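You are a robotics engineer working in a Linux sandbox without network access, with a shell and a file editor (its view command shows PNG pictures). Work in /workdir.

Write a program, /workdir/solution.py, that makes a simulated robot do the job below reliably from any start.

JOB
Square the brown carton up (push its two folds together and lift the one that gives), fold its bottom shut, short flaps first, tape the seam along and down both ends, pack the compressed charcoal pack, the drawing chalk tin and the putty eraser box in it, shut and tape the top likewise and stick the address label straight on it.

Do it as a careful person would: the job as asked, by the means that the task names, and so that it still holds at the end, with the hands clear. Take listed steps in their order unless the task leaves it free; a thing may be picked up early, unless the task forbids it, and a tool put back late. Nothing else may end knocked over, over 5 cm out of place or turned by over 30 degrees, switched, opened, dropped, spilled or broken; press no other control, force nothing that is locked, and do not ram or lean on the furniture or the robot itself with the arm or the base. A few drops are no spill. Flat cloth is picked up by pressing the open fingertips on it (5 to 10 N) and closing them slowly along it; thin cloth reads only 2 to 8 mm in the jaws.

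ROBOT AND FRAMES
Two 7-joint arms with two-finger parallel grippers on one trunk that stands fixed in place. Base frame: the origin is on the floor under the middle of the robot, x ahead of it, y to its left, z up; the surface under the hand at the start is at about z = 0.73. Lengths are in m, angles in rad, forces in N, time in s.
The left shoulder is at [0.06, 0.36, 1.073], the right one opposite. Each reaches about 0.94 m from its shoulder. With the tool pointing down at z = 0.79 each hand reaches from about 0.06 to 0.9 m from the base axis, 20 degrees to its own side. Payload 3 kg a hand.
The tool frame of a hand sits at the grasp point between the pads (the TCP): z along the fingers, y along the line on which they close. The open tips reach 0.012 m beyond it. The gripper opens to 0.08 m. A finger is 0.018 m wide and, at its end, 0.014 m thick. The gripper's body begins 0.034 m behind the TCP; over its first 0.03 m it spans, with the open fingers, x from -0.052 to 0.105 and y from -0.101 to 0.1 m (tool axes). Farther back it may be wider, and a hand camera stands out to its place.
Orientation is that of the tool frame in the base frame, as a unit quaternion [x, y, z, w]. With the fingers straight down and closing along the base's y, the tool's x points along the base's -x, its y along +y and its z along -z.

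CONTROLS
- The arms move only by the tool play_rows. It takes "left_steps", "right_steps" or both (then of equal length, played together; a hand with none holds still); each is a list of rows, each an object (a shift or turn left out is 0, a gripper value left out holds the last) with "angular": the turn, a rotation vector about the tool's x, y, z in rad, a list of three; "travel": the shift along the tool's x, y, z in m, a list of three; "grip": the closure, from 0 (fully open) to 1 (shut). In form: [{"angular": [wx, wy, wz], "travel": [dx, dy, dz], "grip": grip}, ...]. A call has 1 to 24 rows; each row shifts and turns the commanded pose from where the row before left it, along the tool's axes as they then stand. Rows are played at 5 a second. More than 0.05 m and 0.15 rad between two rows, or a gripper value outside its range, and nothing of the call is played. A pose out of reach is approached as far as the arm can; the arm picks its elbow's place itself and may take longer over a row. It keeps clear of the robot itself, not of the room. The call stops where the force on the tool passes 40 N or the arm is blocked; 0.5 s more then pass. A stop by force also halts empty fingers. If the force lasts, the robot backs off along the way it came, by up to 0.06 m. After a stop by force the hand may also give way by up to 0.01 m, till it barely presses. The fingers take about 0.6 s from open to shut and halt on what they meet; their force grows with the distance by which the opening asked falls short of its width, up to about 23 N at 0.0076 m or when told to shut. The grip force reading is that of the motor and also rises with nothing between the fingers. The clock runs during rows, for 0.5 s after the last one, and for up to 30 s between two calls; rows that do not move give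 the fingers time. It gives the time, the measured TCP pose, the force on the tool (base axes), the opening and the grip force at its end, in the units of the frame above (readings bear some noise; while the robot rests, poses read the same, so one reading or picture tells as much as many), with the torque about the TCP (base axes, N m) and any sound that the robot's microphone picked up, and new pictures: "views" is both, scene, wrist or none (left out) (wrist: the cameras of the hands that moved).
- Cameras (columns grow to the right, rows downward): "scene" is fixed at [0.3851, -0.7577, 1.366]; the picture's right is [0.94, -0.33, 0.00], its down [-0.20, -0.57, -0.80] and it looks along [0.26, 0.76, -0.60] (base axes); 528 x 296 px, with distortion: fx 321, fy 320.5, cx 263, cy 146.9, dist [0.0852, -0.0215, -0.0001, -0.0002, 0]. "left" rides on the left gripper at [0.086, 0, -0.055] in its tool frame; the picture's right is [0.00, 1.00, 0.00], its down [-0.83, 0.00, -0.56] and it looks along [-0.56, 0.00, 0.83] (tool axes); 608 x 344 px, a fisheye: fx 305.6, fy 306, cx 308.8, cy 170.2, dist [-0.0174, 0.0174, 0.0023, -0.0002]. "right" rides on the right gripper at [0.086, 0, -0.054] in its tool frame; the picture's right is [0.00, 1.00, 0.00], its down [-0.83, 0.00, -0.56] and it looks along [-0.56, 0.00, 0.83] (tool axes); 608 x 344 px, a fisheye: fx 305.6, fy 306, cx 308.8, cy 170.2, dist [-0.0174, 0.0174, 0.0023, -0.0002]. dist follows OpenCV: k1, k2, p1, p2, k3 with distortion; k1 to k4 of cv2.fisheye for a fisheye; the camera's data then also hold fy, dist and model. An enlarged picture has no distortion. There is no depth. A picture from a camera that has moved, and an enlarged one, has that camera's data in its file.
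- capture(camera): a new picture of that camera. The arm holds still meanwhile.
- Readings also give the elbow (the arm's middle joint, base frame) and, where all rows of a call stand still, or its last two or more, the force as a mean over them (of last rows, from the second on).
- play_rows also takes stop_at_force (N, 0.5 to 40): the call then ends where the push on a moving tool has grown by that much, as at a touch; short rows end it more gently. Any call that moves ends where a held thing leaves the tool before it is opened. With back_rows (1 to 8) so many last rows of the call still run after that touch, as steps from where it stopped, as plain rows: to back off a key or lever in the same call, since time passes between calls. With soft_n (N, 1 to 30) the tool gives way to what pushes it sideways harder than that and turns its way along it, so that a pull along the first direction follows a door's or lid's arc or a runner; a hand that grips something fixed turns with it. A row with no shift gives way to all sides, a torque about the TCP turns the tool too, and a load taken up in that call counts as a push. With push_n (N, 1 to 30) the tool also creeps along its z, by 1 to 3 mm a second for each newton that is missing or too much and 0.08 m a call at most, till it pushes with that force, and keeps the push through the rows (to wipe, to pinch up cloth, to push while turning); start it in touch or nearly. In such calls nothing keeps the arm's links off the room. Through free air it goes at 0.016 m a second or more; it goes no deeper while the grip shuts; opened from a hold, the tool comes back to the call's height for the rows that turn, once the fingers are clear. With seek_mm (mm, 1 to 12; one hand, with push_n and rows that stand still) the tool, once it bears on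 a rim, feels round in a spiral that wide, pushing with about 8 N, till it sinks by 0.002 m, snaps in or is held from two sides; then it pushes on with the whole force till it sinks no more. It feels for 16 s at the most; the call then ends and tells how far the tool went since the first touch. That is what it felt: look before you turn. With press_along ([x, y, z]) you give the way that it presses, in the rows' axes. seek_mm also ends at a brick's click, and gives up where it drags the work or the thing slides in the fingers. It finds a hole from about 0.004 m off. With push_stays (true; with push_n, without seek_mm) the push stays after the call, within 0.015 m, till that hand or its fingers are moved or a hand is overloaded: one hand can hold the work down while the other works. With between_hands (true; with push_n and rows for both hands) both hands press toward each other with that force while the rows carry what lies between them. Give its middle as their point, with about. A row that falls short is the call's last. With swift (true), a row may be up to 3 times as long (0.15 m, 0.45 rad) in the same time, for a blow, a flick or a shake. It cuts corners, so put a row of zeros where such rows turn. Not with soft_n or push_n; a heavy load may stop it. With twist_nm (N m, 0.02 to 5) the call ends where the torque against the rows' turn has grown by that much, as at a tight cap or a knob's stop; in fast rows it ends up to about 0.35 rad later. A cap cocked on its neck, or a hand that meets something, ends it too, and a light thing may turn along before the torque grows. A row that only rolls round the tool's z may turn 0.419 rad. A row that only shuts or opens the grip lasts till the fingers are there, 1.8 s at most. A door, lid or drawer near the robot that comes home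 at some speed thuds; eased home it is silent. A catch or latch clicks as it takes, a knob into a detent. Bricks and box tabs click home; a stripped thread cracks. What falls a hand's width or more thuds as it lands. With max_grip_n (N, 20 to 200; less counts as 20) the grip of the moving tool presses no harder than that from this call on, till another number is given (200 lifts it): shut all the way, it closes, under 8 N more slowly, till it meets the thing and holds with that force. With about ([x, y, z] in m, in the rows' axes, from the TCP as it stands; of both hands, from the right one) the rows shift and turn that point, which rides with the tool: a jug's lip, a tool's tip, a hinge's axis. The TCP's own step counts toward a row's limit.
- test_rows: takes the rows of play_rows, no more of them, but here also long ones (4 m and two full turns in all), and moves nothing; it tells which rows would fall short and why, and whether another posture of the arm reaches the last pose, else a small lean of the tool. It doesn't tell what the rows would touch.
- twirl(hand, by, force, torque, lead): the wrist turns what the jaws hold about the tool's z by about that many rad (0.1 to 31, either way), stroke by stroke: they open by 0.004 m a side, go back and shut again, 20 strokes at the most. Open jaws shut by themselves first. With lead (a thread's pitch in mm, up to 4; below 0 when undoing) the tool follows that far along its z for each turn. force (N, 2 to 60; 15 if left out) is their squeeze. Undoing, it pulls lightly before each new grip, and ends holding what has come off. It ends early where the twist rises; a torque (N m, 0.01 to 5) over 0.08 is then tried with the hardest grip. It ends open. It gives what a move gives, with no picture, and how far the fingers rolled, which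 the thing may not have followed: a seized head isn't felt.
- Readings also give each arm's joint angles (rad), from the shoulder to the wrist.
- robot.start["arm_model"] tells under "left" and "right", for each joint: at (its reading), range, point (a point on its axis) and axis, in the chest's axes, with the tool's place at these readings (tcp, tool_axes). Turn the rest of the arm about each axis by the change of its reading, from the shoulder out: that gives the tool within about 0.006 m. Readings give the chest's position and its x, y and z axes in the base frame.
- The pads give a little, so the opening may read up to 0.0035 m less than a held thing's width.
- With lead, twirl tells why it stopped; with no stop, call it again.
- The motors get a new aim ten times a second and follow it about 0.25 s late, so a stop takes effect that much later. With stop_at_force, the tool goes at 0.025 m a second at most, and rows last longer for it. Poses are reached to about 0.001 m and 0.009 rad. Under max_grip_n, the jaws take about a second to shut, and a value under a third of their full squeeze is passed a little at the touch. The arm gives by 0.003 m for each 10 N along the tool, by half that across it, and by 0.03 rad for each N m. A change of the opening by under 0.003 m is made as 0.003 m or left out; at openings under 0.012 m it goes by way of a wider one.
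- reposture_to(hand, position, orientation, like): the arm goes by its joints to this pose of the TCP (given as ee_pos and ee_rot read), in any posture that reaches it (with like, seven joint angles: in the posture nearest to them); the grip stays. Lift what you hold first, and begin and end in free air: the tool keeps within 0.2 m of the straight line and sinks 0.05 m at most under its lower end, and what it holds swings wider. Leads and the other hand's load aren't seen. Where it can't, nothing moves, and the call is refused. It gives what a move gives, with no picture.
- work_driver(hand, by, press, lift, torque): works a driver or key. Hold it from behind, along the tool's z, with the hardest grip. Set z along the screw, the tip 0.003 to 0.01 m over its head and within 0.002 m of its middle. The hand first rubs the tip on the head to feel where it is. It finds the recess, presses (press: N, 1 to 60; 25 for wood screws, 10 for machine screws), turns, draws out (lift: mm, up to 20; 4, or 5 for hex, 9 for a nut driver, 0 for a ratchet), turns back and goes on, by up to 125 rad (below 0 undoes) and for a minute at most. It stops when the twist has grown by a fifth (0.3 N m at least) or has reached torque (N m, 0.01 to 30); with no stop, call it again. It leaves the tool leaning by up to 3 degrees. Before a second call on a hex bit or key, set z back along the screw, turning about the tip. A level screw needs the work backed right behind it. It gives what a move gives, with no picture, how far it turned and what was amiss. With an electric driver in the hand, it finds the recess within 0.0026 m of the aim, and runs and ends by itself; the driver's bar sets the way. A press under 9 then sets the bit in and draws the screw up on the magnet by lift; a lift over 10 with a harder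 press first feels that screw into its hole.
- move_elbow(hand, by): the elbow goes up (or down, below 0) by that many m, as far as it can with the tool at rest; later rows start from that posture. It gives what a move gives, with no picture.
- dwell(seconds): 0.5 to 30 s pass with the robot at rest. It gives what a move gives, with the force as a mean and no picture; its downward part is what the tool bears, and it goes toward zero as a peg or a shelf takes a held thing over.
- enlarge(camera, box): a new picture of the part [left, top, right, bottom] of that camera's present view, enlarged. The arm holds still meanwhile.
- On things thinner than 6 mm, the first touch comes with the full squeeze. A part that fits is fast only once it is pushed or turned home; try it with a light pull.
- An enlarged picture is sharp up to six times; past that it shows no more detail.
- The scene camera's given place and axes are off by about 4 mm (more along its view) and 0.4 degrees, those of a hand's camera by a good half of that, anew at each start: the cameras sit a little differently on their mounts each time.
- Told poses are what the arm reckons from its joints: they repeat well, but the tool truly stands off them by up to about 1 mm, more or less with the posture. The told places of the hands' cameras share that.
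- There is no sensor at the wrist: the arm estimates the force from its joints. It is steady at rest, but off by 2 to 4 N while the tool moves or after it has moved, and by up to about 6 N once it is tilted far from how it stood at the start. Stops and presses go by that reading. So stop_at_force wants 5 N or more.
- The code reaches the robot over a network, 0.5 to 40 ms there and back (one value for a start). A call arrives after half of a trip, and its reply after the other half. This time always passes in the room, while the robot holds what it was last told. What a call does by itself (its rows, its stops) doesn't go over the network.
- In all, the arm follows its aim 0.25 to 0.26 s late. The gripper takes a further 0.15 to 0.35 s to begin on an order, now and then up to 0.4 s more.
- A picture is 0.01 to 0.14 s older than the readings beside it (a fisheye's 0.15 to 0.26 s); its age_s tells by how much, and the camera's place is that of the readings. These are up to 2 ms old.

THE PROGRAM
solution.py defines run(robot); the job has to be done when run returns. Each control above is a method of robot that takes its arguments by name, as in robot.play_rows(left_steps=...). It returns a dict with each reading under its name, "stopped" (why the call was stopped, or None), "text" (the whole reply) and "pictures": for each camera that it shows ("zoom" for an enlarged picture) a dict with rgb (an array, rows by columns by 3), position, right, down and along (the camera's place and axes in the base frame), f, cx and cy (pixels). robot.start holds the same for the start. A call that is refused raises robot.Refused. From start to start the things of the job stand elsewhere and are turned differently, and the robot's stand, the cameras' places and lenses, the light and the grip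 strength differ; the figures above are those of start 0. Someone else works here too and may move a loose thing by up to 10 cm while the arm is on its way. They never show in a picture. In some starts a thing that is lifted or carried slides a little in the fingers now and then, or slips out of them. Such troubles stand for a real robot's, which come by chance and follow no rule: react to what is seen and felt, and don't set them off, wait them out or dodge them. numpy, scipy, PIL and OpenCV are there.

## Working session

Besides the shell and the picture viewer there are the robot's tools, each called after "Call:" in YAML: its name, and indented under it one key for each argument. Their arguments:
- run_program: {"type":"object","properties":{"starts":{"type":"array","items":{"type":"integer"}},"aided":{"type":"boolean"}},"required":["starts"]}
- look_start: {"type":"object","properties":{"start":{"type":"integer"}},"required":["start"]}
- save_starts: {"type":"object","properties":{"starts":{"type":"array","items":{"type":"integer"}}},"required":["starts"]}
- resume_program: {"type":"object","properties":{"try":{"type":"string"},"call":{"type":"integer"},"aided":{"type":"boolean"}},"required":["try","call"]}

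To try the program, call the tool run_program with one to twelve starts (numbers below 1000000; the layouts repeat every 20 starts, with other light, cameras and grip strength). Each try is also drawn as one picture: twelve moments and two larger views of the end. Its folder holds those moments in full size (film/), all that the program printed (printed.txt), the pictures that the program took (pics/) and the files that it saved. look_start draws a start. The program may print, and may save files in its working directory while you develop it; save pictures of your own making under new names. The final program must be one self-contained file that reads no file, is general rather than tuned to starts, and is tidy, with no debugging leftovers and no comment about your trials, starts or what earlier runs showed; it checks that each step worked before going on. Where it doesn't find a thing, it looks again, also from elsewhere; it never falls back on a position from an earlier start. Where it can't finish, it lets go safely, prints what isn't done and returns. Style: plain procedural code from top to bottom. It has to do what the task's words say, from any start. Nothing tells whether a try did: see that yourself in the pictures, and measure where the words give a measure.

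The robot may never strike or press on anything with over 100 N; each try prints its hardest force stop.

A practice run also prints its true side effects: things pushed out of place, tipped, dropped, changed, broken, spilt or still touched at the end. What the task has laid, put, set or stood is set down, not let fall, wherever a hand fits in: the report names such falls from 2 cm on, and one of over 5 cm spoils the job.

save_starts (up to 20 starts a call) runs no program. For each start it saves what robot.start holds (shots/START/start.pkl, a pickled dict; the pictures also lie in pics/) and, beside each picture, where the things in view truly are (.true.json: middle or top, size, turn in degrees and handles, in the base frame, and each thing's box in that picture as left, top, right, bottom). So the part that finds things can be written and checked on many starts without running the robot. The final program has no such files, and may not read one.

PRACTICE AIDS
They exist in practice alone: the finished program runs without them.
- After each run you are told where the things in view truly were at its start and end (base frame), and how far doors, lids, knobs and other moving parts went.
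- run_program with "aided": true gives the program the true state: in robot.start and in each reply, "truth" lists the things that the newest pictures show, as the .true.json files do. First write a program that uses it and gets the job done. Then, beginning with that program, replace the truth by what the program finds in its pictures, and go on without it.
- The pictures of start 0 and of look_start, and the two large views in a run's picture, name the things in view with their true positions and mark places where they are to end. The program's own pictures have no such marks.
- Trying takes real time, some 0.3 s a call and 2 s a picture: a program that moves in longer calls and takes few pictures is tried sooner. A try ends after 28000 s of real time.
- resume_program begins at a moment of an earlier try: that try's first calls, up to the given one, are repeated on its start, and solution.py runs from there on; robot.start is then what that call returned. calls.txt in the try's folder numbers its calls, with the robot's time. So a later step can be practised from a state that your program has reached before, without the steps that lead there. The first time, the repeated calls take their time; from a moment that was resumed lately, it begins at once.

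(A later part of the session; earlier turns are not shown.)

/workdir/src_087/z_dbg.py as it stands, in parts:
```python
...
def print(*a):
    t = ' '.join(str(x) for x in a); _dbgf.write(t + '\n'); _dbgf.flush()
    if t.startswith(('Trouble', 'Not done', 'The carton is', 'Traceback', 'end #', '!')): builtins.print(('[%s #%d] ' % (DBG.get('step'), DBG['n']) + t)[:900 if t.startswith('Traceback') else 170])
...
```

Call:
run_program:
  starts: [105,106,108,109,110,111]
  aided: true

```text
start 105: the program ran to its end; ended at 943 s after 511 calls; force stops 0; side effects: none; picture: runs/109_start105/film.png
truly, at the start (base frame, m): brown carton middle [0.684, -0.128, 0.732], turned -107.0 degrees; compressed charcoal pack middle [0.567, 0.132, 0.76], turned 92.0 degrees; brown carton inside top [0.646, -0.116, 0.813], turned -107.0 degrees; drawing chalk tin middle [0.658, 0.12, 0.759], turned 92.0 degrees; putty eraser box middle [0.644, 0.235, 0.765], turned -178.0 degrees; address label middle [0.784, 0.107, 0.805], turned -120.0 degrees; brown carton back bottom flap middle [0.554, -0.255, 0.741], turned to 0.0 degrees (shut 90.0, open 0.0); order board middle [0.611, 0.164, 0.746], turned 92.0 degrees; brown carton right bottom flap middle [0.549, -0.285, 0.735], turned to -0.0 degrees (shut 90.0, open 0.0); brown carton back wall middle [0.636, -0.28, 0.741], turned to 178.0 degrees (shut 90.0, open 0.0); brown carton right wall middle [0.627, -0.309, 0.735], turned to 2.0 degrees (shut 90.0, open 0.0); brown carton front bottom flap middle [0.602, -0.102, 0.732], turned to 0.0 degrees (shut 90.0, open 0.0); brown carton left bottom flap middle [0.614, -0.074, 0.738], turned to 0.0 degrees (shut 90.0, open 0.0); brown carton back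 top flap middle [0.719, -0.306, 0.741], turned to 0.0 degrees (shut 90.0, open 0.0); brown carton right top flap middle [0.706, -0.334, 0.735], turned to -0.0 degrees (shut 90.0, open 0.0); brown carton left wall middle [0.693, -0.099, 0.738], turned to 2.0 degrees (shut 90.0, open 0.0)
truly, at the end (base frame, m): brown carton middle [0.624, -0.254, 0.777], turned 179.0 degrees; address label middle [0.616, -0.133, 0.826], turned -90.0 degrees; order board middle [0.616, 0.164, 0.746], turned 92.0 degrees; red tape gun middle [0.698, -0.548, 0.759], turned -7.0 degrees; brown carton back top flap middle [0.619, -0.131, 0.823], turned to 90.3 degrees (shut 90.0, open 0.0); brown carton back wall middle [0.62, -0.09, 0.777], turned to 92.2 degrees (shut 90.0, open 0.0); brown carton right top flap middle [0.551, -0.17, 0.819], turned to 90.0 degrees (shut 90.0, open 0.0)
truly, parts that move: brown carton back bottom flap turns from 90 (shut) to 0 (open) degrees: 0 at the start, -2.4 to 90.3 on the way, 90 at the end; brown carton right bottom flap turns from 90 (shut) to 0 (open) degrees: -0 at the start, -0 to 150.2 on the way, 89.7 at the end; brown carton back wall turns from 90 (shut) to 0 (open) degrees: 178 at the start, 45 to 178 on the way, 92.2 at the end; brown carton right wall turns from 90 (shut) to 0 (open) degrees: 2 at the start, 2 to 135 on the way, 87.8 at the end; brown carton front bottom flap turns from 90 (shut) to 0 (open) degrees: 0 at the start, 0 to 90.3 on the way, 90 at the end; brown carton left bottom flap turns from 90 (shut) to 0 (open) degrees: 0 at the start, 0 to 147.4 on the way, 89.7 at the end; brown carton back top flap turns from 90 (shut) to 0 (open) degrees: 0 at the start, -84.9 to 90.3 on the way, 90.3 at the end; brown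 carton right top flap turns from 90 (shut) to 0 (open) degrees: -0 at the start, -0 to 148.6 on the way, 90 at the end
[15 #384] Trouble: the tape gun slipped out of the jaws
[20 #511] The carton is packed, taped and labelled.
[20 #511] end #511 t943 cpu 40

start 106: the program ran to its end; ended at 838 s after 466 calls; force stops 0; side effects: none; picture: runs/109_start106/film.png
truly, at the start (base frame, m): brown carton middle [0.562, -0.218, 0.732], turned -10.0 degrees; compressed charcoal pack middle [0.501, 0.088, 0.76], turned 84.0 degrees; brown carton inside top [0.555, -0.257, 0.813], turned -10.0 degrees; drawing chalk tin middle [0.589, 0.064, 0.759], turned 84.0 degrees; putty eraser box middle [0.59, 0.179, 0.765], turned 174.0 degrees; address label middle [0.724, 0.109, 0.805], turned -96.0 degrees; order board middle [0.548, 0.113, 0.746], turned 84.0 degrees; brown carton left bottom flap middle [0.518, -0.294, 0.738], turned to 0.0 degrees (shut 90.0, open 0.0); label feeder middle [0.75, 0.106, 0.767], turned -96.0 degrees; brown carton front bottom flap middle [0.547, -0.303, 0.732], turned to 0.0 degrees (shut 90.0, open 0.0); brown carton left wall middle [0.532, -0.213, 0.738], turned to 2.0 degrees (shut 90.0, open 0.0); brown carton back bottom flap middle [0.705, -0.33, 0.741], turned to 0.0 degrees (shut 90.0, open 0.0); brown carton left top flap middle [0.546, -0.132, 0.738], turned to 0.0 degrees (shut 90.0, open 0.0); brown carton back wall middle [0.719, -0.245, 0.741], turned to 178.0 degrees (shut 90.0, open 0.0); brown carton front top flap middle [0.576, -0.133, 0.732], turned to 0.0 degrees (shut 90.0, open 0.0); brown carton back top flap middle [0.734, -0.16, 0.741], turned to 0.0 degrees (shut 90.0, open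 0.0)
truly, at the end (base frame, m): brown carton middle [0.627, -0.301, 0.777], turned -179.0 degrees; address label middle [0.613, -0.18, 0.825], turned -89.0 degrees; order board middle [0.553, 0.114, 0.746], turned 85.0 degrees; red tape gun middle [0.646, -0.548, 0.759], turned -8.0 degrees; label feeder middle [0.75, 0.106, 0.767], turned -96.0 degrees; brown carton front top flap middle [0.626, -0.26, 0.823], turned to 90.2 degrees (shut 90.0, open 0.0)
truly, parts that move: brown carton left bottom flap turns from 90 (shut) to 0 (open) degrees: 0 at the start, 0 to 147.6 on the way, 89.7 at the end; brown carton front bottom flap turns from 90 (shut) to 0 (open) degrees: 0 at the start, -0.2 to 90.3 on the way, 90 at the end; brown carton left wall turns from 90 (shut) to 0 (open) degrees: 2 at the start, 2 to 135 on the way, 87.6 at the end; brown carton back bottom flap turns from 90 (shut) to 0 (open) degrees: 0 at the start, -2.5 to 90.3 on the way, 90 at the end; brown carton left top flap turns from 90 (shut) to 0 (open) degrees: 0 at the start, 0 to 150.7 on the way, 90.8 at the end; brown carton back wall turns from 90 (shut) to 0 (open) degrees: 178 at the start, 45 to 178 on the way, 92.4 at the end; brown carton front top flap turns from 90 (shut) to 0 (open) degrees: 0 at the start, -84.8 to 90.3 on the way, 90.2 at the end; brown carton back top flap turns from 90 (shut) to 0 (open) degrees: 0 at the start, -84.3 to 90.3 on the way, 90.3 at the end
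[20 #466] The carton is packed, taped and labelled.
[20 #466] end #466 t838 cpu 24

start 108: the program ran to its end; ended at 896 s after 497 calls; force stops 1, the hardest at 40 N; side effects: none; picture: runs/109_start108/film.png
truly, at the start (base frame, m): brown carton middle [0.643, -0.155, 0.732], turned -90.0 degrees; compressed charcoal pack middle [0.654, 0.12, 0.76], turned -95.0 degrees; brown carton inside top [0.603, -0.155, 0.813], turned -90.0 degrees; drawing chalk tin middle [0.565, 0.142, 0.759], turned -95.0 degrees; putty eraser box middle [0.566, 0.027, 0.765], turned -5.0 degrees; address label middle [0.775, 0.032, 0.805], turned -104.0 degrees; brown carton front bottom flap middle [0.557, -0.155, 0.732], turned to 0.0 degrees (shut 90.0, open 0.0); brown carton back bottom flap middle [0.557, -0.315, 0.741], turned to 0.0 degrees (shut 90.0, open 0.0); brown carton left bottom flap middle [0.561, -0.125, 0.738], turned to 0.0 degrees (shut 90.0, open 0.0); brown carton right bottom flap middle [0.561, -0.345, 0.735], turned to -0.0 degrees (shut 90.0, open 0.0); order board middle [0.606, 0.094, 0.746], turned -95.0 degrees; brown carton back wall middle [0.643, -0.315, 0.741], turned to 178.0 degrees (shut 90.0, open 0.0); brown carton left wall middle [0.643, -0.125, 0.738], turned to 2.0 degrees (shut 90.0, open 0.0); brown carton right wall middle [0.643, -0.345, 0.735], turned to 2.0 degrees (shut 90.0, open 0.0); brown carton left top flap middle [0.725, -0.125, 0.738], turned to 0.0 degrees (shut 90.0, open 0.0); brown carton front top flap middle [0.729, -0.155, 0.732], turned to 0.0 degrees (shut 90.0, open 0.0)
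truly, at the end (base frame, m): brown carton middle [0.623, -0.313, 0.777], turned -180.0 degrees; address label middle [0.775, 0.032, 0.805], turned -104.0 degrees; order board middle [0.606, 0.094, 0.746], turned -95.0 degrees; brown carton front top flap middle [0.622, -0.284, 0.852], turned to 44.8 degrees (shut 90.0, open 0.0); red tape gun middle [0.661, -0.758, 0.759], turned 1.0 degrees; brown carton back top flap middle [0.615, -0.178, 0.852], turned to 44.2 degrees (shut 90.0, open 0.0)
truly, parts that move: brown carton front bottom flap turns from 90 (shut) to 0 (open) degrees: 0 at the start, 0 to 90.3 on the way, 90 at the end; brown carton back bottom flap turns from 90 (shut) to 0 (open) degrees: 0 at the start, -2.4 to 90.3 on the way, 90 at the end; brown carton left bottom flap turns from 90 (shut) to 0 (open) degrees: 0 at the start, 0 to 151.4 on the way, 89.7 at the end; brown carton right bottom flap turns from 90 (shut) to 0 (open) degrees: -0 at the start, -0 to 151.1 on the way, 89.7 at the end; brown carton back wall turns from 90 (shut) to 0 (open) degrees: 178 at the start, 45 to 178 on the way, 92.4 at the end; brown carton left wall turns from 90 (shut) to 0 (open) degrees: 2 at the start, 2 to 135 on the way, 87.6 at the end; brown carton right wall turns from 90 (shut) to 0 (open) degrees: 2 at the start, 2 to 135 on the way, 87.6 at the end; brown carton left top flap turns from 90 (shut) to 0 (open) degrees: 0 at the start, 0 to 151.9 on the way, 91.6 at the end
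[7 #142] Trouble: the tape gun slipped out of the jaws
[7 #168] Trouble: the tape gun slipped out of the jaws
[11 #346] Trouble: the chalk tin slipped out of the jaws
[14 #456] Trouble: stopped in row 1 (right hand): the force on the tool passed its limit at 40 N (the readings are from after the stop); the commanded pose is now the mea
[14 #470] Trouble: the carton is not seen as it should be
[14 #482] Trouble: the carton is not seen as it should be
[14 #494] Trouble: the carton is not seen as it should be
[14 #497] Not done: fold the top's long flaps; tape the top; take the label; lay the label on the carton; press the label on; put the tape gun back; take the hands clear
[14 #497] end #497 t896 cpu 42

start 109: the program ran to its end; ended at 832 s after 457 calls; force stops 0; side effects: none; picture: runs/109_start109/film.png
truly, at the start (base frame, m): brown carton middle [0.593, -0.055, 0.732], turned -90.0 degrees; compressed charcoal pack middle [0.596, 0.223, 0.76], turned -84.0 degrees; brown carton inside top [0.553, -0.055, 0.813], turned -90.0 degrees; drawing chalk tin middle [0.505, 0.229, 0.759], turned -84.0 degrees; putty eraser box middle [0.527, 0.115, 0.765], turned 6.0 degrees; address label middle [0.729, 0.216, 0.805], turned -63.0 degrees; brown carton back top flap middle [0.679, -0.215, 0.741], turned to 0.0 degrees (shut 90.0, open 0.0); brown carton back wall middle [0.593, -0.215, 0.741], turned to 178.0 degrees (shut 90.0, open 0.0); brown carton right top flap middle [0.675, -0.245, 0.735], turned to -0.0 degrees (shut 90.0, open 0.0); brown carton right wall middle [0.593, -0.245, 0.735], turned to 2.0 degrees (shut 90.0, open 0.0); brown carton front top flap middle [0.679, -0.055, 0.732], turned to 0.0 degrees (shut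 90.0, open 0.0); brown carton left top flap middle [0.675, -0.025, 0.738], turned to 0.0 degrees (shut 90.0, open 0.0); brown carton left wall middle [0.593, -0.025, 0.738], turned to 2.0 degrees (shut 90.0, open 0.0); brown carton back bottom flap middle [0.507, -0.215, 0.741], turned to 0.0 degrees (shut 90.0, open 0.0); brown carton right bottom flap middle [0.511, -0.245, 0.735], turned to -0.0 degrees (shut 90.0, open 0.0); order board middle [0.554, 0.188, 0.746], turned -84.0 degrees
truly, at the end (base frame, m): brown carton middle [0.624, -0.254, 0.777], turned -180.0 degrees; address label middle [0.612, -0.134, 0.825], turned -89.0 degrees; order board middle [0.554, 0.188, 0.746], turned -84.0 degrees; red tape gun middle [0.661, -0.455, 0.759], turned 17.0 degrees; brown carton back top flap middle [0.617, -0.131, 0.823], turned to 89.9 degrees (shut 90.0, open 0.0); brown carton back wall middle [0.616, -0.091, 0.777], turned to 92.4 degrees (shut 90.0, open 0.0); label feeder middle [0.752, 0.228, 0.767], turned -63.0 degrees; brown carton right top flap middle [0.549, -0.171, 0.819], turned to 90.1 degrees (shut 90.0, open 0.0)
truly, parts that move: brown carton back top flap turns from 90 (shut) to 0 (open) degrees: 0 at the start, -84.4 to 89.9 on the way, 89.9 at the end; brown carton back wall turns from 90 (shut) to 0 (open) degrees: 178 at the start, 45 to 178 on the way, 92.4 at the end; brown carton right top flap turns from 90 (shut) to 0 (open) degrees: -0 at the start, -0 to 149.7 on the way, 90.1 at the end; brown carton right wall turns from 90 (shut) to 0 (open) degrees: 2 at the start, 2 to 135 on the way, 87.6 at the end; brown carton front top flap turns from 90 (shut) to 0 (open) degrees: 0 at the start, -85.6 to 90.3 on the way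, 89.7 at the end; brown carton left top flap turns from 90 (shut) to 0 (open) degrees: 0 at the start, 0 to 148.1 on the way, 89.7 at the end; brown carton left wall turns from 90 (shut) to 0 (open) degrees: 2 at the start, 2 to 135 on the way, 87.6 at the end; brown carton back bottom flap turns from 90 (shut) to 0 (open) degrees: 0 at the start, -2.4 to 90.2 on the way, 90 at the end
[20 #457] The carton is packed, taped and labelled.
[20 #457] end #457 t832 cpu 23

start 110: the program ran to its end; ended at 808 s after 457 calls; force stops 0; side effects: none; picture: runs/109_start110/film.png
truly, at the start (base frame, m): brown carton middle [0.593, -0.133, 0.732], turned -82.0 degrees; compressed charcoal pack middle [0.599, 0.142, 0.76], turned -89.0 degrees; brown carton inside top [0.554, -0.138, 0.813], turned -82.0 degrees; drawing chalk tin middle [0.509, 0.156, 0.759], turned -89.0 degrees; putty eraser box middle [0.52, 0.041, 0.765], turned 1.0 degrees; address label middle [0.727, 0.119, 0.805], turned -81.0 degrees; order board middle [0.554, 0.112, 0.746], turned -89.0 degrees; brown carton back wall middle [0.614, -0.292, 0.741], turned to 178.0 degrees (shut 90.0, open 0.0); brown carton back bottom flap middle [0.529, -0.303, 0.741], turned to 0.0 degrees (shut 90.0, open 0.0); brown carton back top flap middle [0.7, -0.28, 0.741], turned to 0.0 degrees (shut 90.0, open 0.0); label feeder middle [0.753, 0.124, 0.767], turned -81.0 degrees; brown carton front bottom flap middle [0.508, -0.145, 0.732], turned to 0.0 degrees (shut 90.0, open 0.0); brown carton left wall middle [0.589, -0.103, 0.738], turned to 2.0 degrees (shut 90.0, open 0.0); brown carton left bottom flap middle [0.507, -0.114, 0.738], turned to 0.0 degrees (shut 90.0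, open 0.0); brown carton front top flap middle [0.679, -0.122, 0.732], turned to 0.0 degrees (shut 90.0, open 0.0); red tape gun middle [0.629, -0.57, 0.759], turned 6.0 degrees
truly, at the end (base frame, m): brown carton middle [0.627, -0.287, 0.777], turned -180.0 degrees; address label middle [0.617, -0.167, 0.825], turned -90.0 degrees; order board middle [0.554, 0.112, 0.746], turned -89.0 degrees; red tape gun middle [0.629, -0.567, 0.759], turned 7.0 degrees; label feeder middle [0.753, 0.124, 0.767], turned -81.0 degrees; brown carton back top flap middle [0.621, -0.164, 0.823], turned to 90.3 degrees (shut 90.0, open 0.0)
truly, parts that move: brown carton back wall turns from 90 (shut) to 0 (open) degrees: 178 at the start, 45 to 178 on the way, 91.9 at the end; brown carton back bottom flap turns from 90 (shut) to 0 (open) degrees: 0 at the start, -2.5 to 90.3 on the way, 90 at the end; brown carton back top flap turns from 90 (shut) to 0 (open) degrees: 0 at the start, -84.6 to 90.3 on the way, 90.3 at the end; brown carton front bottom flap turns from 90 (shut) to 0 (open) degrees: 0 at the start, -0.3 to 90.3 on the way, 90 at the end; brown carton left wall turns from 90 (shut) to 0 (open) degrees: 2 at the start, 2 to 135 on the way, 88.1 at the end; brown carton left bottom flap turns from 90 (shut) to 0 (open) degrees: 0 at the start, 0 to 149 on the way, 89.7 at the end; brown carton front top flap turns from 90 (shut) to 0 (open) degrees: 0 at the start, -85.4 to 90.4 on the way, 90.3 at the end; brown carton left top flap turns from 90 (shut) to 0 (open) degrees: 0 at the start, 0 to 151 on the way, 91.1 at the end
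[20 #457] The carton is packed, taped and labelled.
[20 #457] end #457 t808 cpu 24

start 111: the program ran to its end; ended at 1034 s after 533 calls; force stops 0; side effects: none; picture: runs/109_start111/film.png
truly, at the start (base frame, m): brown carton middle [0.593, -0.155, 0.732], turned -90.0 degrees; compressed charcoal pack middle [0.589, 0.137, 0.76], turned -89.0 degrees; brown carton inside top [0.553, -0.155, 0.813], turned -90.0 degrees; drawing chalk tin middle [0.499, 0.151, 0.759], turned -89.0 degrees; putty eraser box middle [0.51, 0.036, 0.765], turned 1.0 degrees; address label middle [0.699, 0.034, 0.805], turned -86.0 degrees; order board middle [0.544, 0.106, 0.746], turned -89.0 degrees; label feeder middle [0.725, 0.035, 0.767], turned -86.0 degrees; brown carton left bottom flap middle [0.511, -0.125, 0.738], turned to 0.0 degrees (shut 90.0, open 0.0); brown carton front bottom flap middle [0.507, -0.155, 0.732], turned to 0.0 degrees (shut 90.0, open 0.0); brown carton back bottom flap middle [0.507, -0.315, 0.741], turned to 0.0 degrees (shut 90.0, open 0.0); brown carton left wall middle [0.593, -0.125, 0.738], turned to 2.0 degrees (shut 90.0, open 0.0); brown carton back wall middle [0.593, -0.315, 0.741], turned to 178.0 degrees (shut 90.0, open 0.0); brown carton left top flap middle [0.675, -0.125, 0.738], turned to 0.0 degrees (shut 90.0, open 0.0); brown carton front top flap middle [0.679, -0.155, 0.732], turned to 0.0 degrees (shut 90.0, open 0.0); brown carton back top flap middle [0.679, -0.315, 0.741], turned to 0.0 degrees (shut 90.0, open 0.0)
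truly, at the end (base frame, m): brown carton middle [0.629, -0.317, 0.777], turned 180.0 degrees; address label middle [0.616, -0.196, 0.825], turned -90.0 degrees; order board middle [0.544, 0.106, 0.746], turned -89.0 degrees; red tape gun middle [0.66, -0.528, 0.759], turned 23.0 degrees; label feeder middle [0.725, 0.035, 0.767], turned -86.0 degrees; brown carton front top flap middle [0.629, -0.276, 0.823], turned to 90.2 degrees (shut 90.0, open 0.0)
truly, parts that move: brown carton left bottom flap turns from 90 (shut) to 0 (open) degrees: 0 at the start, 0 to 149.3 on the way, 89.7 at the end; brown carton front bottom flap turns from 90 (shut) to 0 (open) degrees: 0 at the start, 0 to 90.3 on the way, 90 at the end; brown carton back bottom flap turns from 90 (shut) to 0 (open) degrees: 0 at the start, -2.4 to 90.3 on the way, 90 at the end; brown carton left wall turns from 90 (shut) to 0 (open) degrees: 2 at the start, 2 to 135 on the way, 87.6 at the end; brown carton back wall turns from 90 (shut) to 0 (open) degrees: 178 at the start, 45 to 178 on the way, 92.4 at the end; brown carton left top flap turns from 90 (shut) to 0 (open) degrees: 0 at the start, 0 to 147.9 on the way, 90 at the end; brown carton front top flap turns from 90 (shut) to 0 (open) degrees: 0 at the start, -85 to 90.3 on the way, 90.2 at the end; brown carton back top flap turns from 90 (shut) to 0 (open) degrees: 0 at the start, -84.1 to 90.3 on the way, 90.3 at the end
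[7 #142] Trouble: the tape gun slipped out of the jaws
[7 #227] Trouble: the tape gun slipped out of the jaws
[20 #533] The carton is packed, taped and labelled.
[20 #533] end #533 t1034 cpu 69
```

```bash
cd /workdir && grep -h LIKE runs/109_*/dbg.txt | awk '{print $2,$4}' | sort | tr '\n' ';'; echo; sed -n '/^== 11/,$p' runs/109_start108/dbg.txt | grep -v "stops so far" | cut -c1-175 | head -60; ./lg 109_start108 340 348 | cut -c1-200;  ./lg 109_start108 452 458 | cut -c1-250
```

```text
chalk 0.64;chalk 0.66;chalk 0.69;chalk 0.72;chalk 0.73;chalk 0.77;chalk 0.77;chalk 0.79;chalk 0.79;chalk 0.8;chalk 0.83;chalk 0.87;chalk 0.87;charcoal 0.56;charcoal 0.59;charcoal 0.65;charcoal 0.69;charcoal 0.73;charcoal 0.78;charcoal 0.79;charcoal 0.79;charcoal 0.8;charcoal 0.81;charcoal 0.83;charcoal 0.84;eraser 0.08;eraser 0.61;eraser 0.62;eraser 0.63;eraser 0.67;eraser 0.68;eraser 0.75;eraser 0.78;eraser 0.79;eraser 0.86;eraser 0.89;eraser 0.91;eraser 0.95;
== 11 pack the chalk tin  #328 t611
  fit 332 brown upri q0.93 (0.559 -0.234 0.1) [ 93 -48 -48  -1   6] err -1.6 -0.4 0.1 bbf=90 btf=-49 fbf=90 ftf=-50 lw=88 rbf=90
  fit 337 teal  q1.00 (0.565 0.141 85.5) err -0.2 -1.1 0.5 
  fit 337 yellow  q1.00 (0.565 0.026 -4.7) err -0.6 -1.3 0.3 
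  fit 339 teal  q0.98 (0.564 0.141 85.4) err -1.4 -0.8 0.4 
LIKE chalk tin 0.8 0.0 1
   #345 travel:486 stopped in row 1 (left hand): the held thing left the tool; the commanded pose is now the measured one
Trouble: the chalk tin slipped out of the jaws
  fit 353 brown upri q0.91 (0.559 -0.235 0.1) [ 93 -48 -48  -1   6] err -1.4 -0.8 0.1 bbf=90 btf=-49 fbf=90 ftf=-50 lw=88 rbf=90
  fit 357 teal  q1.00 (0.562 0.142 93.5) err -0.5 -0.6 0.5 
  fit 357 teal  q0.62 (0.568 0.140 90.8) err 4.9 -3.3 -2.2 
  fit 357 teal  q0.70 (0.568 0.135 91.4) err 4.7 -8.0 -1.6 
  fit 357 teal  q0.74 (0.559 0.143 93.2) err -3.8 -0.1 0.2 
  fit 357 teal  q0.74 (0.559 0.143 93.2) err -3.8 -0.1 0.2 
  fit 364 teal  q1.00 (0.562 0.143 93.3) err -0.6 -0.2 0.3 
  fit 364 yellow  q1.00 (0.565 0.026 -4.7) err -0.8 -0.9 0.3 
  fit 366 teal  q0.98 (0.561 0.142 93.2) err -1.8 -0.5 0.2 
LIKE chalk tin 0.69 0.0 1
LIKE chalk tin 0.83 0.0 2
  fit 380 teal  q1.00 (0.558 -0.231 90.0) err -1.9 -1.4 0.0 
== 12 pack the eraser box  #380 t688
  fit 384 brown upri q0.92 (0.559 -0.234 0.1) [ 93 -48 -48  -1   7] err -1.7 -0.4 0.1 bbf=90 btf=-49 fbf=90 ftf=-50 lw=88 rbf=90
  fit 388 yellow  q1.00 (0.565 0.026 -5.0) err -1.2 -1.1 0.0 
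  fit 390 yellow  q1.00 (0.565 0.026 -4.2) err -1.3 -0.9 0.8 
LIKE eraser box 0.67 -1.5 1
LIKE eraser box 0.95 0.0 1
  fit 404 yellow  q0.71 (0.556 -0.231 90.0) err -3.4 -1.5 -0.0 
== 13 fold the top's short flaps  #404 t725
  fit 408 brown upri q0.93 (0.559 -0.235 0.1) [ 93 -48 -48   0   6] err -1.4 -1.3 0.1 bbf=90 btf=-49 fbf=90 ftf=-50 lw=88 rbf=90
  fit 419 brown upri q0.95 (0.589 -0.171 -39.4) [ 92 -48 -47   0   0] err -0.8 -0.2 -0.4 btf=-48 fbf=90 ftf=-48 lw=88 rbf=90
   #428 fold_short_flaps:1059 stopped in row 1 (left hand): the held thing left the tool; the commanded pose is now the measured one
  fit 438 brown upri q0.93 (0.589 -0.172 -40.6) [ 92 -48 -47 102  88] err -0.4 -0.1 0.4 btf=-48 fbf=90 ftf=-48 ltf=92 lw=88 rbf=90 rtf=90
== 14 fold the top's long flaps  #439 t794
  fit 442 brown upri q0.95 (0.589 -0.172 -40.5) [ 92 -48 -47 101  88] err -0.5 -0.3 0.5 btf=-48 fbf=90 ftf=-48 ltf=92 lw=88 rbf=90 rtf=90
  fit 452 brown upri q1.00 (0.618 -0.231 0.4) [ 92 -48 -47 101  88] err 0.4 -0.6 0.4 bbf=90 btf=-48 fbf=90 ftf=-48 ltf=92 rbf=90 rtf=90
Trouble: stopped in row 1 (right hand): the force on the tool passed its limit at 40 N (the readings are from after the stop); the commanded pose is now the measured one
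  fit 463 brown upri q0.47 (0.618 -0.233 0.1) [ 93 -29 -28 122  88] err -0.6 -1.1 0.1 bbf=90 btf=44 fbf=90 ftf=45 ltf=92 rbf=90 rtf=90
  fit 463 brown upri q0.47 (0.618 -0.233 0.1) [ 93 -29 -28 122  88] err -0.6 -1.1 0.1 bbf=90 btf=44 fbf=90 ftf=45 ltf=92 rbf=90 rtf=90
  fit 466 brown upri q0.49 (0.619 -0.232 -0.3) [ 93 -40 -37 101  88] err -0.3 -0.3 -0.3 btf=44 ftf=45 ltf=92 rtf=90
  fit 466 brown upri q0.49 (0.619 -0.232 -0.3) [ 93 -40 -37 101  88] err -0.3 -0.3 -0.3 btf=44 ftf=45 ltf=92 rtf=90
  fit 469 brown upri q0.45 (0.618 -0.231 0.6) [ 92 -38 -32 101  88] err -0.7 0.7 0.6 bbf=90 btf=44 fbf=90 ftf=45 ltf=92 rbf=90 rtf=90
  fit 469 brown upri q0.45 (0.618 -0.231 0.6) [ 92 -38 -32 101  88] err -0.7 0.7 0.6 bbf=90 btf=44 fbf=90 ftf=45 ltf=92 rbf=90 rtf=90
Trouble: the carton is not seen as it should be
  fit 475 brown upri q0.48 (0.618 -0.233 0.4) [ 93 -29 -28 119  88] err -0.5 -1.3 0.4 bbf=90 btf=44 fbf=90 ftf=45 ltf=92 rbf=90 rtf=90
  fit 475 brown upri q0.48 (0.618 -0.233 0.4) [ 93 -29 -28 119  88] err -0.5 -1.3 0.4 bbf=90 btf=44 fbf=90 ftf=45 ltf=92 rbf=90 rtf=90
  fit 478 brown upri q0.49 (0.619 -0.232 -0.4) [ 93 -45 -46 101  88] err -0.5 -0.4 -0.4 btf=44 ftf=45 ltf=92 rtf=90
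  fit 478 brown upri q0.49 (0.619 -0.232 -0.4) [ 93 -45 -46 101  88] err -0.5 -0.4 -0.4 btf=44 ftf=45 ltf=92 rtf=90
  fit 481 brown upri q0.44 (0.618 -0.231 0.7) [ 92 -38 -30 101  88] err -0.7 0.9 0.7 bbf=90 btf=44 fbf=90 ftf=45 ltf=92 rbf=90 rtf=90
  fit 481 brown upri q0.44 (0.618 -0.231 0.7) [ 92 -38 -30 101  88] err -0.7 0.9 0.7 bbf=90 btf=44 fbf=90 ftf=45 ltf=92 rbf=90 rtf=90
Trouble: the carton is not seen as it should be
  fit 487 brown upri q0.45 (0.618 -0.232 0.1) [ 93 -29 -29 112  88] err -0.6 -0.3 0.1 bbf=90 btf=44 fbf=90 ftf=45 ltf=92 rbf=90 rtf=90
  fit 487 brown upri q0.45 (0.618 -0.232 0.1) [ 93 -29 -29 112  88] err -0.6 -0.3 0.1 bbf=90 btf=44 fbf=90 ftf=45 ltf=92 rbf=90 rtf=90
  fit 490 brown upri q0.50 (0.619 -0.232 -0.4) [ 93 -44  -8 101  88] err -0.5 -0.5 -0.4 btf=44 ftf=45 ltf=92 rtf=90
  fit 490 brown upri q0.50 (0.619 -0.232 -0.4) [ 93 -44  -8 101  88] err -0.5 -0.5 -0.4 btf=44 ftf=45 ltf=92 rtf=90
  fit 493 brown upri q0.42 (0.618 -0.231 0.6) [ 92 -33 -30 101  88] err -0.6 0.8 0.6 bbf=90 btf=44 fbf=90 ftf=45 ltf=92 rbf=90 rtf=90
  fit 493 brown upri q0.42 (0.618 -0.231 0.6) [ 92 -33 -30 101  88] err -0.6 0.8 0.6 bbf=90 btf=44 fbf=90 ftf=45 ltf=92 rbf=90 rtf=90
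Trouble: the carton is not seen as it should be
Not done: fold the top's long flaps; tape the top; take the label; lay the label on the carton; press the label on; put the tape gun back; take the hands clear
end #497 t896 cpu 42
340 t631 take_goods:1411| L[0.5642,0.1439,0.7962] F[-0.6,0.3,0.8] o0.0618 | bbf=90 btf=-49 ftf=-50 lbf=90 lw=88 rbf=90 c[0.564,-0.316,0.777] y-180 t90 | 
341 t632 take_goods:1412| L[0.5635,0.1442,0.7702] F[-1.3,0.3,1.7] o0.0618 | bbf=90 btf=-49 ftf=-50 lbf=90 lw=88 rbf=90 c[0.564,-0.316,0.777] y-180 t90 | 
343 t634 set_jaws:415| L[0.5635,0.1441,0.7704] F[-1.3,0.5,1.6] o0.0459 | bbf=90 btf=-49 ftf=-50 lbf=90 lw=88 rbf=90 c[0.564,-0.316,0.777] y-180 t90 | 
344 t635 take_goods:1414| L[0.5637,0.1442,0.8009] F[-1.0,0.1,-1.6] o0.0462 | bbf=90 btf=-49 ftf=-50 lbf=90 lw=88 rbf=90 c[0.564,-0.316,0.777] y-180 t90 | 
345 t636 travel:486| L[0.5638,0.1445,0.8138] F[0.2,-0.5,-1.0] o0.0000 | bbf=90 btf=-49 ftf=-50 lbf=90 lw=88 rbf=90 c[0.564,-0.316,0.777] y-180 t90 | stopped in row 1 (left hand): the held thing left t
346 t637 set_jaws:415| L[0.5638,0.1443,0.814] F[0.3,-0.5,-0.9] o0.0000 | bbf=90 btf=-49 ftf=-50 lbf=90 lw=88 rbf=90 c[0.564,-0.316,0.777] y-180 t90 | 
347 t638 let_go:1542| L[0.5659,0.1519,0.8531] F[-0.6,0.2,-2.3] o0.0000 R[0.4807,-0.58,1.1414] F[-0.1,-0.1,-0.1] o0.0720 | bbf=90 btf=-49 ftf=-50 lw=88 rbf=90 c[0.564,-0.316,0.777] y-180 t90 | 
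348 t639 straighten:466| L[0.5655,0.1517,1.0603] F[0.3,-0.6,-1.5] o0.0000 | btf=-49 ftf=-50 c[0.564,-0.316,0.777] y-180 t90 | 
454 t821 travel:486| L[0.6184,-0.0416,0.8494] F[-0.8,-0.5,-1.1] o0.0720 R[0.6198,-0.4205,0.8493] F[3.6,2.0,0.1] o0.0723 | bbf=90 btf=-48 fbf=90 ftf=-48 ltf=92 lw=88 rtf=90 c[0.622,-0.312,0.777] y-180 t90 | 
455 t827 fold_long_flaps:1078| L[0.6184,-0.1968,0.8459] F[0.6,4.6,4.8] o0.0720 R[0.62,-0.2659,0.8461] F[3.3,-2.7,5.0] o0.0723 | bbf=90 btf=83 fbf=90 ftf=84 lbf=90 ltf=92 lw=88 rbf=90 rtf=90 c[0.623,-0.313,0.777] y-180 t90 | 
456 t828 fold_long_flaps:1078| L[0.6186,-0.1992,0.8437] F[-1.1,1.4,3.2] o0.0720 R[0.6197,-0.264,0.8426] F[2.7,1.4,4.4] o0.0723 | bbf=90 btf=86 fbf=90 ftf=88 lbf=90 ltf=92 rbf=90 rtf=90 c[0.623,-0.313,0.777] y-180 t90 | ,the hardest at 40 N stopped in
457 t829 let_go:1542| L[0.6191,-0.1811,0.8754] F[-0.9,0.4,-2.4] o0.0720 R[0.6202,-0.2818,0.8754] F[3.3,2.5,0.6] o0.0723 | bbf=90 btf=46 fbf=90 ftf=46 lbf=90 ltf=92 lw=88 rtf=90 c[0.623,-0.313,0.777] y-180 t90 | ,the hardest at 40 N
458 t830 straighten:466| L[0.6185,-0.1813,1.0571] F[-0.9,0.2,-1.9] o0.0720 | btf=44 fbf=90 ftf=46 lbf=90 ltf=92 lw=88 rbf=90 rtf=90 c[0.623,-0.313,0.777] y-180 t90 | ,the hardest at 40 N
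```

```bash
cd /workdir && python3 - <<'E'
exec(open('dv.py').read())
ns=sorted(int(f[-7:-4]) for f in glob.glob('runs/109_start108/view*.pkl')); print([n for n in ns if n>340])
E
```

```text
[342, 353, 354, 357, 360, 364, 366, 369, 373, 380, 384, 385, 388, 390, 393, 397, 404, 408, 409, 419, 420, 438, 439, 442, 443, 452, 453, 463, 464, 466, 467, 469, 470, 475, 476, 478, 479, 481, 482, 487, 488, 490, 491, 493, 494]
```

```bash
cd /workdir && ls && wc -l src/*
```

```text
cam.py
dv.py
e1.py
e_label.py
ed.py
fl.sh
kin.py
lg
lib0.py
mk.py
mkx.py
p.py
pics
pr.sh
runs
shots
solution.py
src
src_075
src_087
start0
t1.py
t10.py
t11.py
t12.py
t13.py
t14.py
t15.py
t16.py
t17.py
t18.py
t19.py
t2.py
t20.py
t21.py
t22.py
t23.py
t24.py
t25.py
t26.py
t27.py
t28.py
t29.py
t3.py
t4.py
t5.py
t6.py
t7.py
t8.py
t9.py
tile.py
v
x.py
  239 src/a_head.py
   92 src/b_shapes.py
  169 src/c_robot.py
  284 src/d_vision.py
  820 src/e_steps.py
   78 src/z_dbg.py
 1682 total
```

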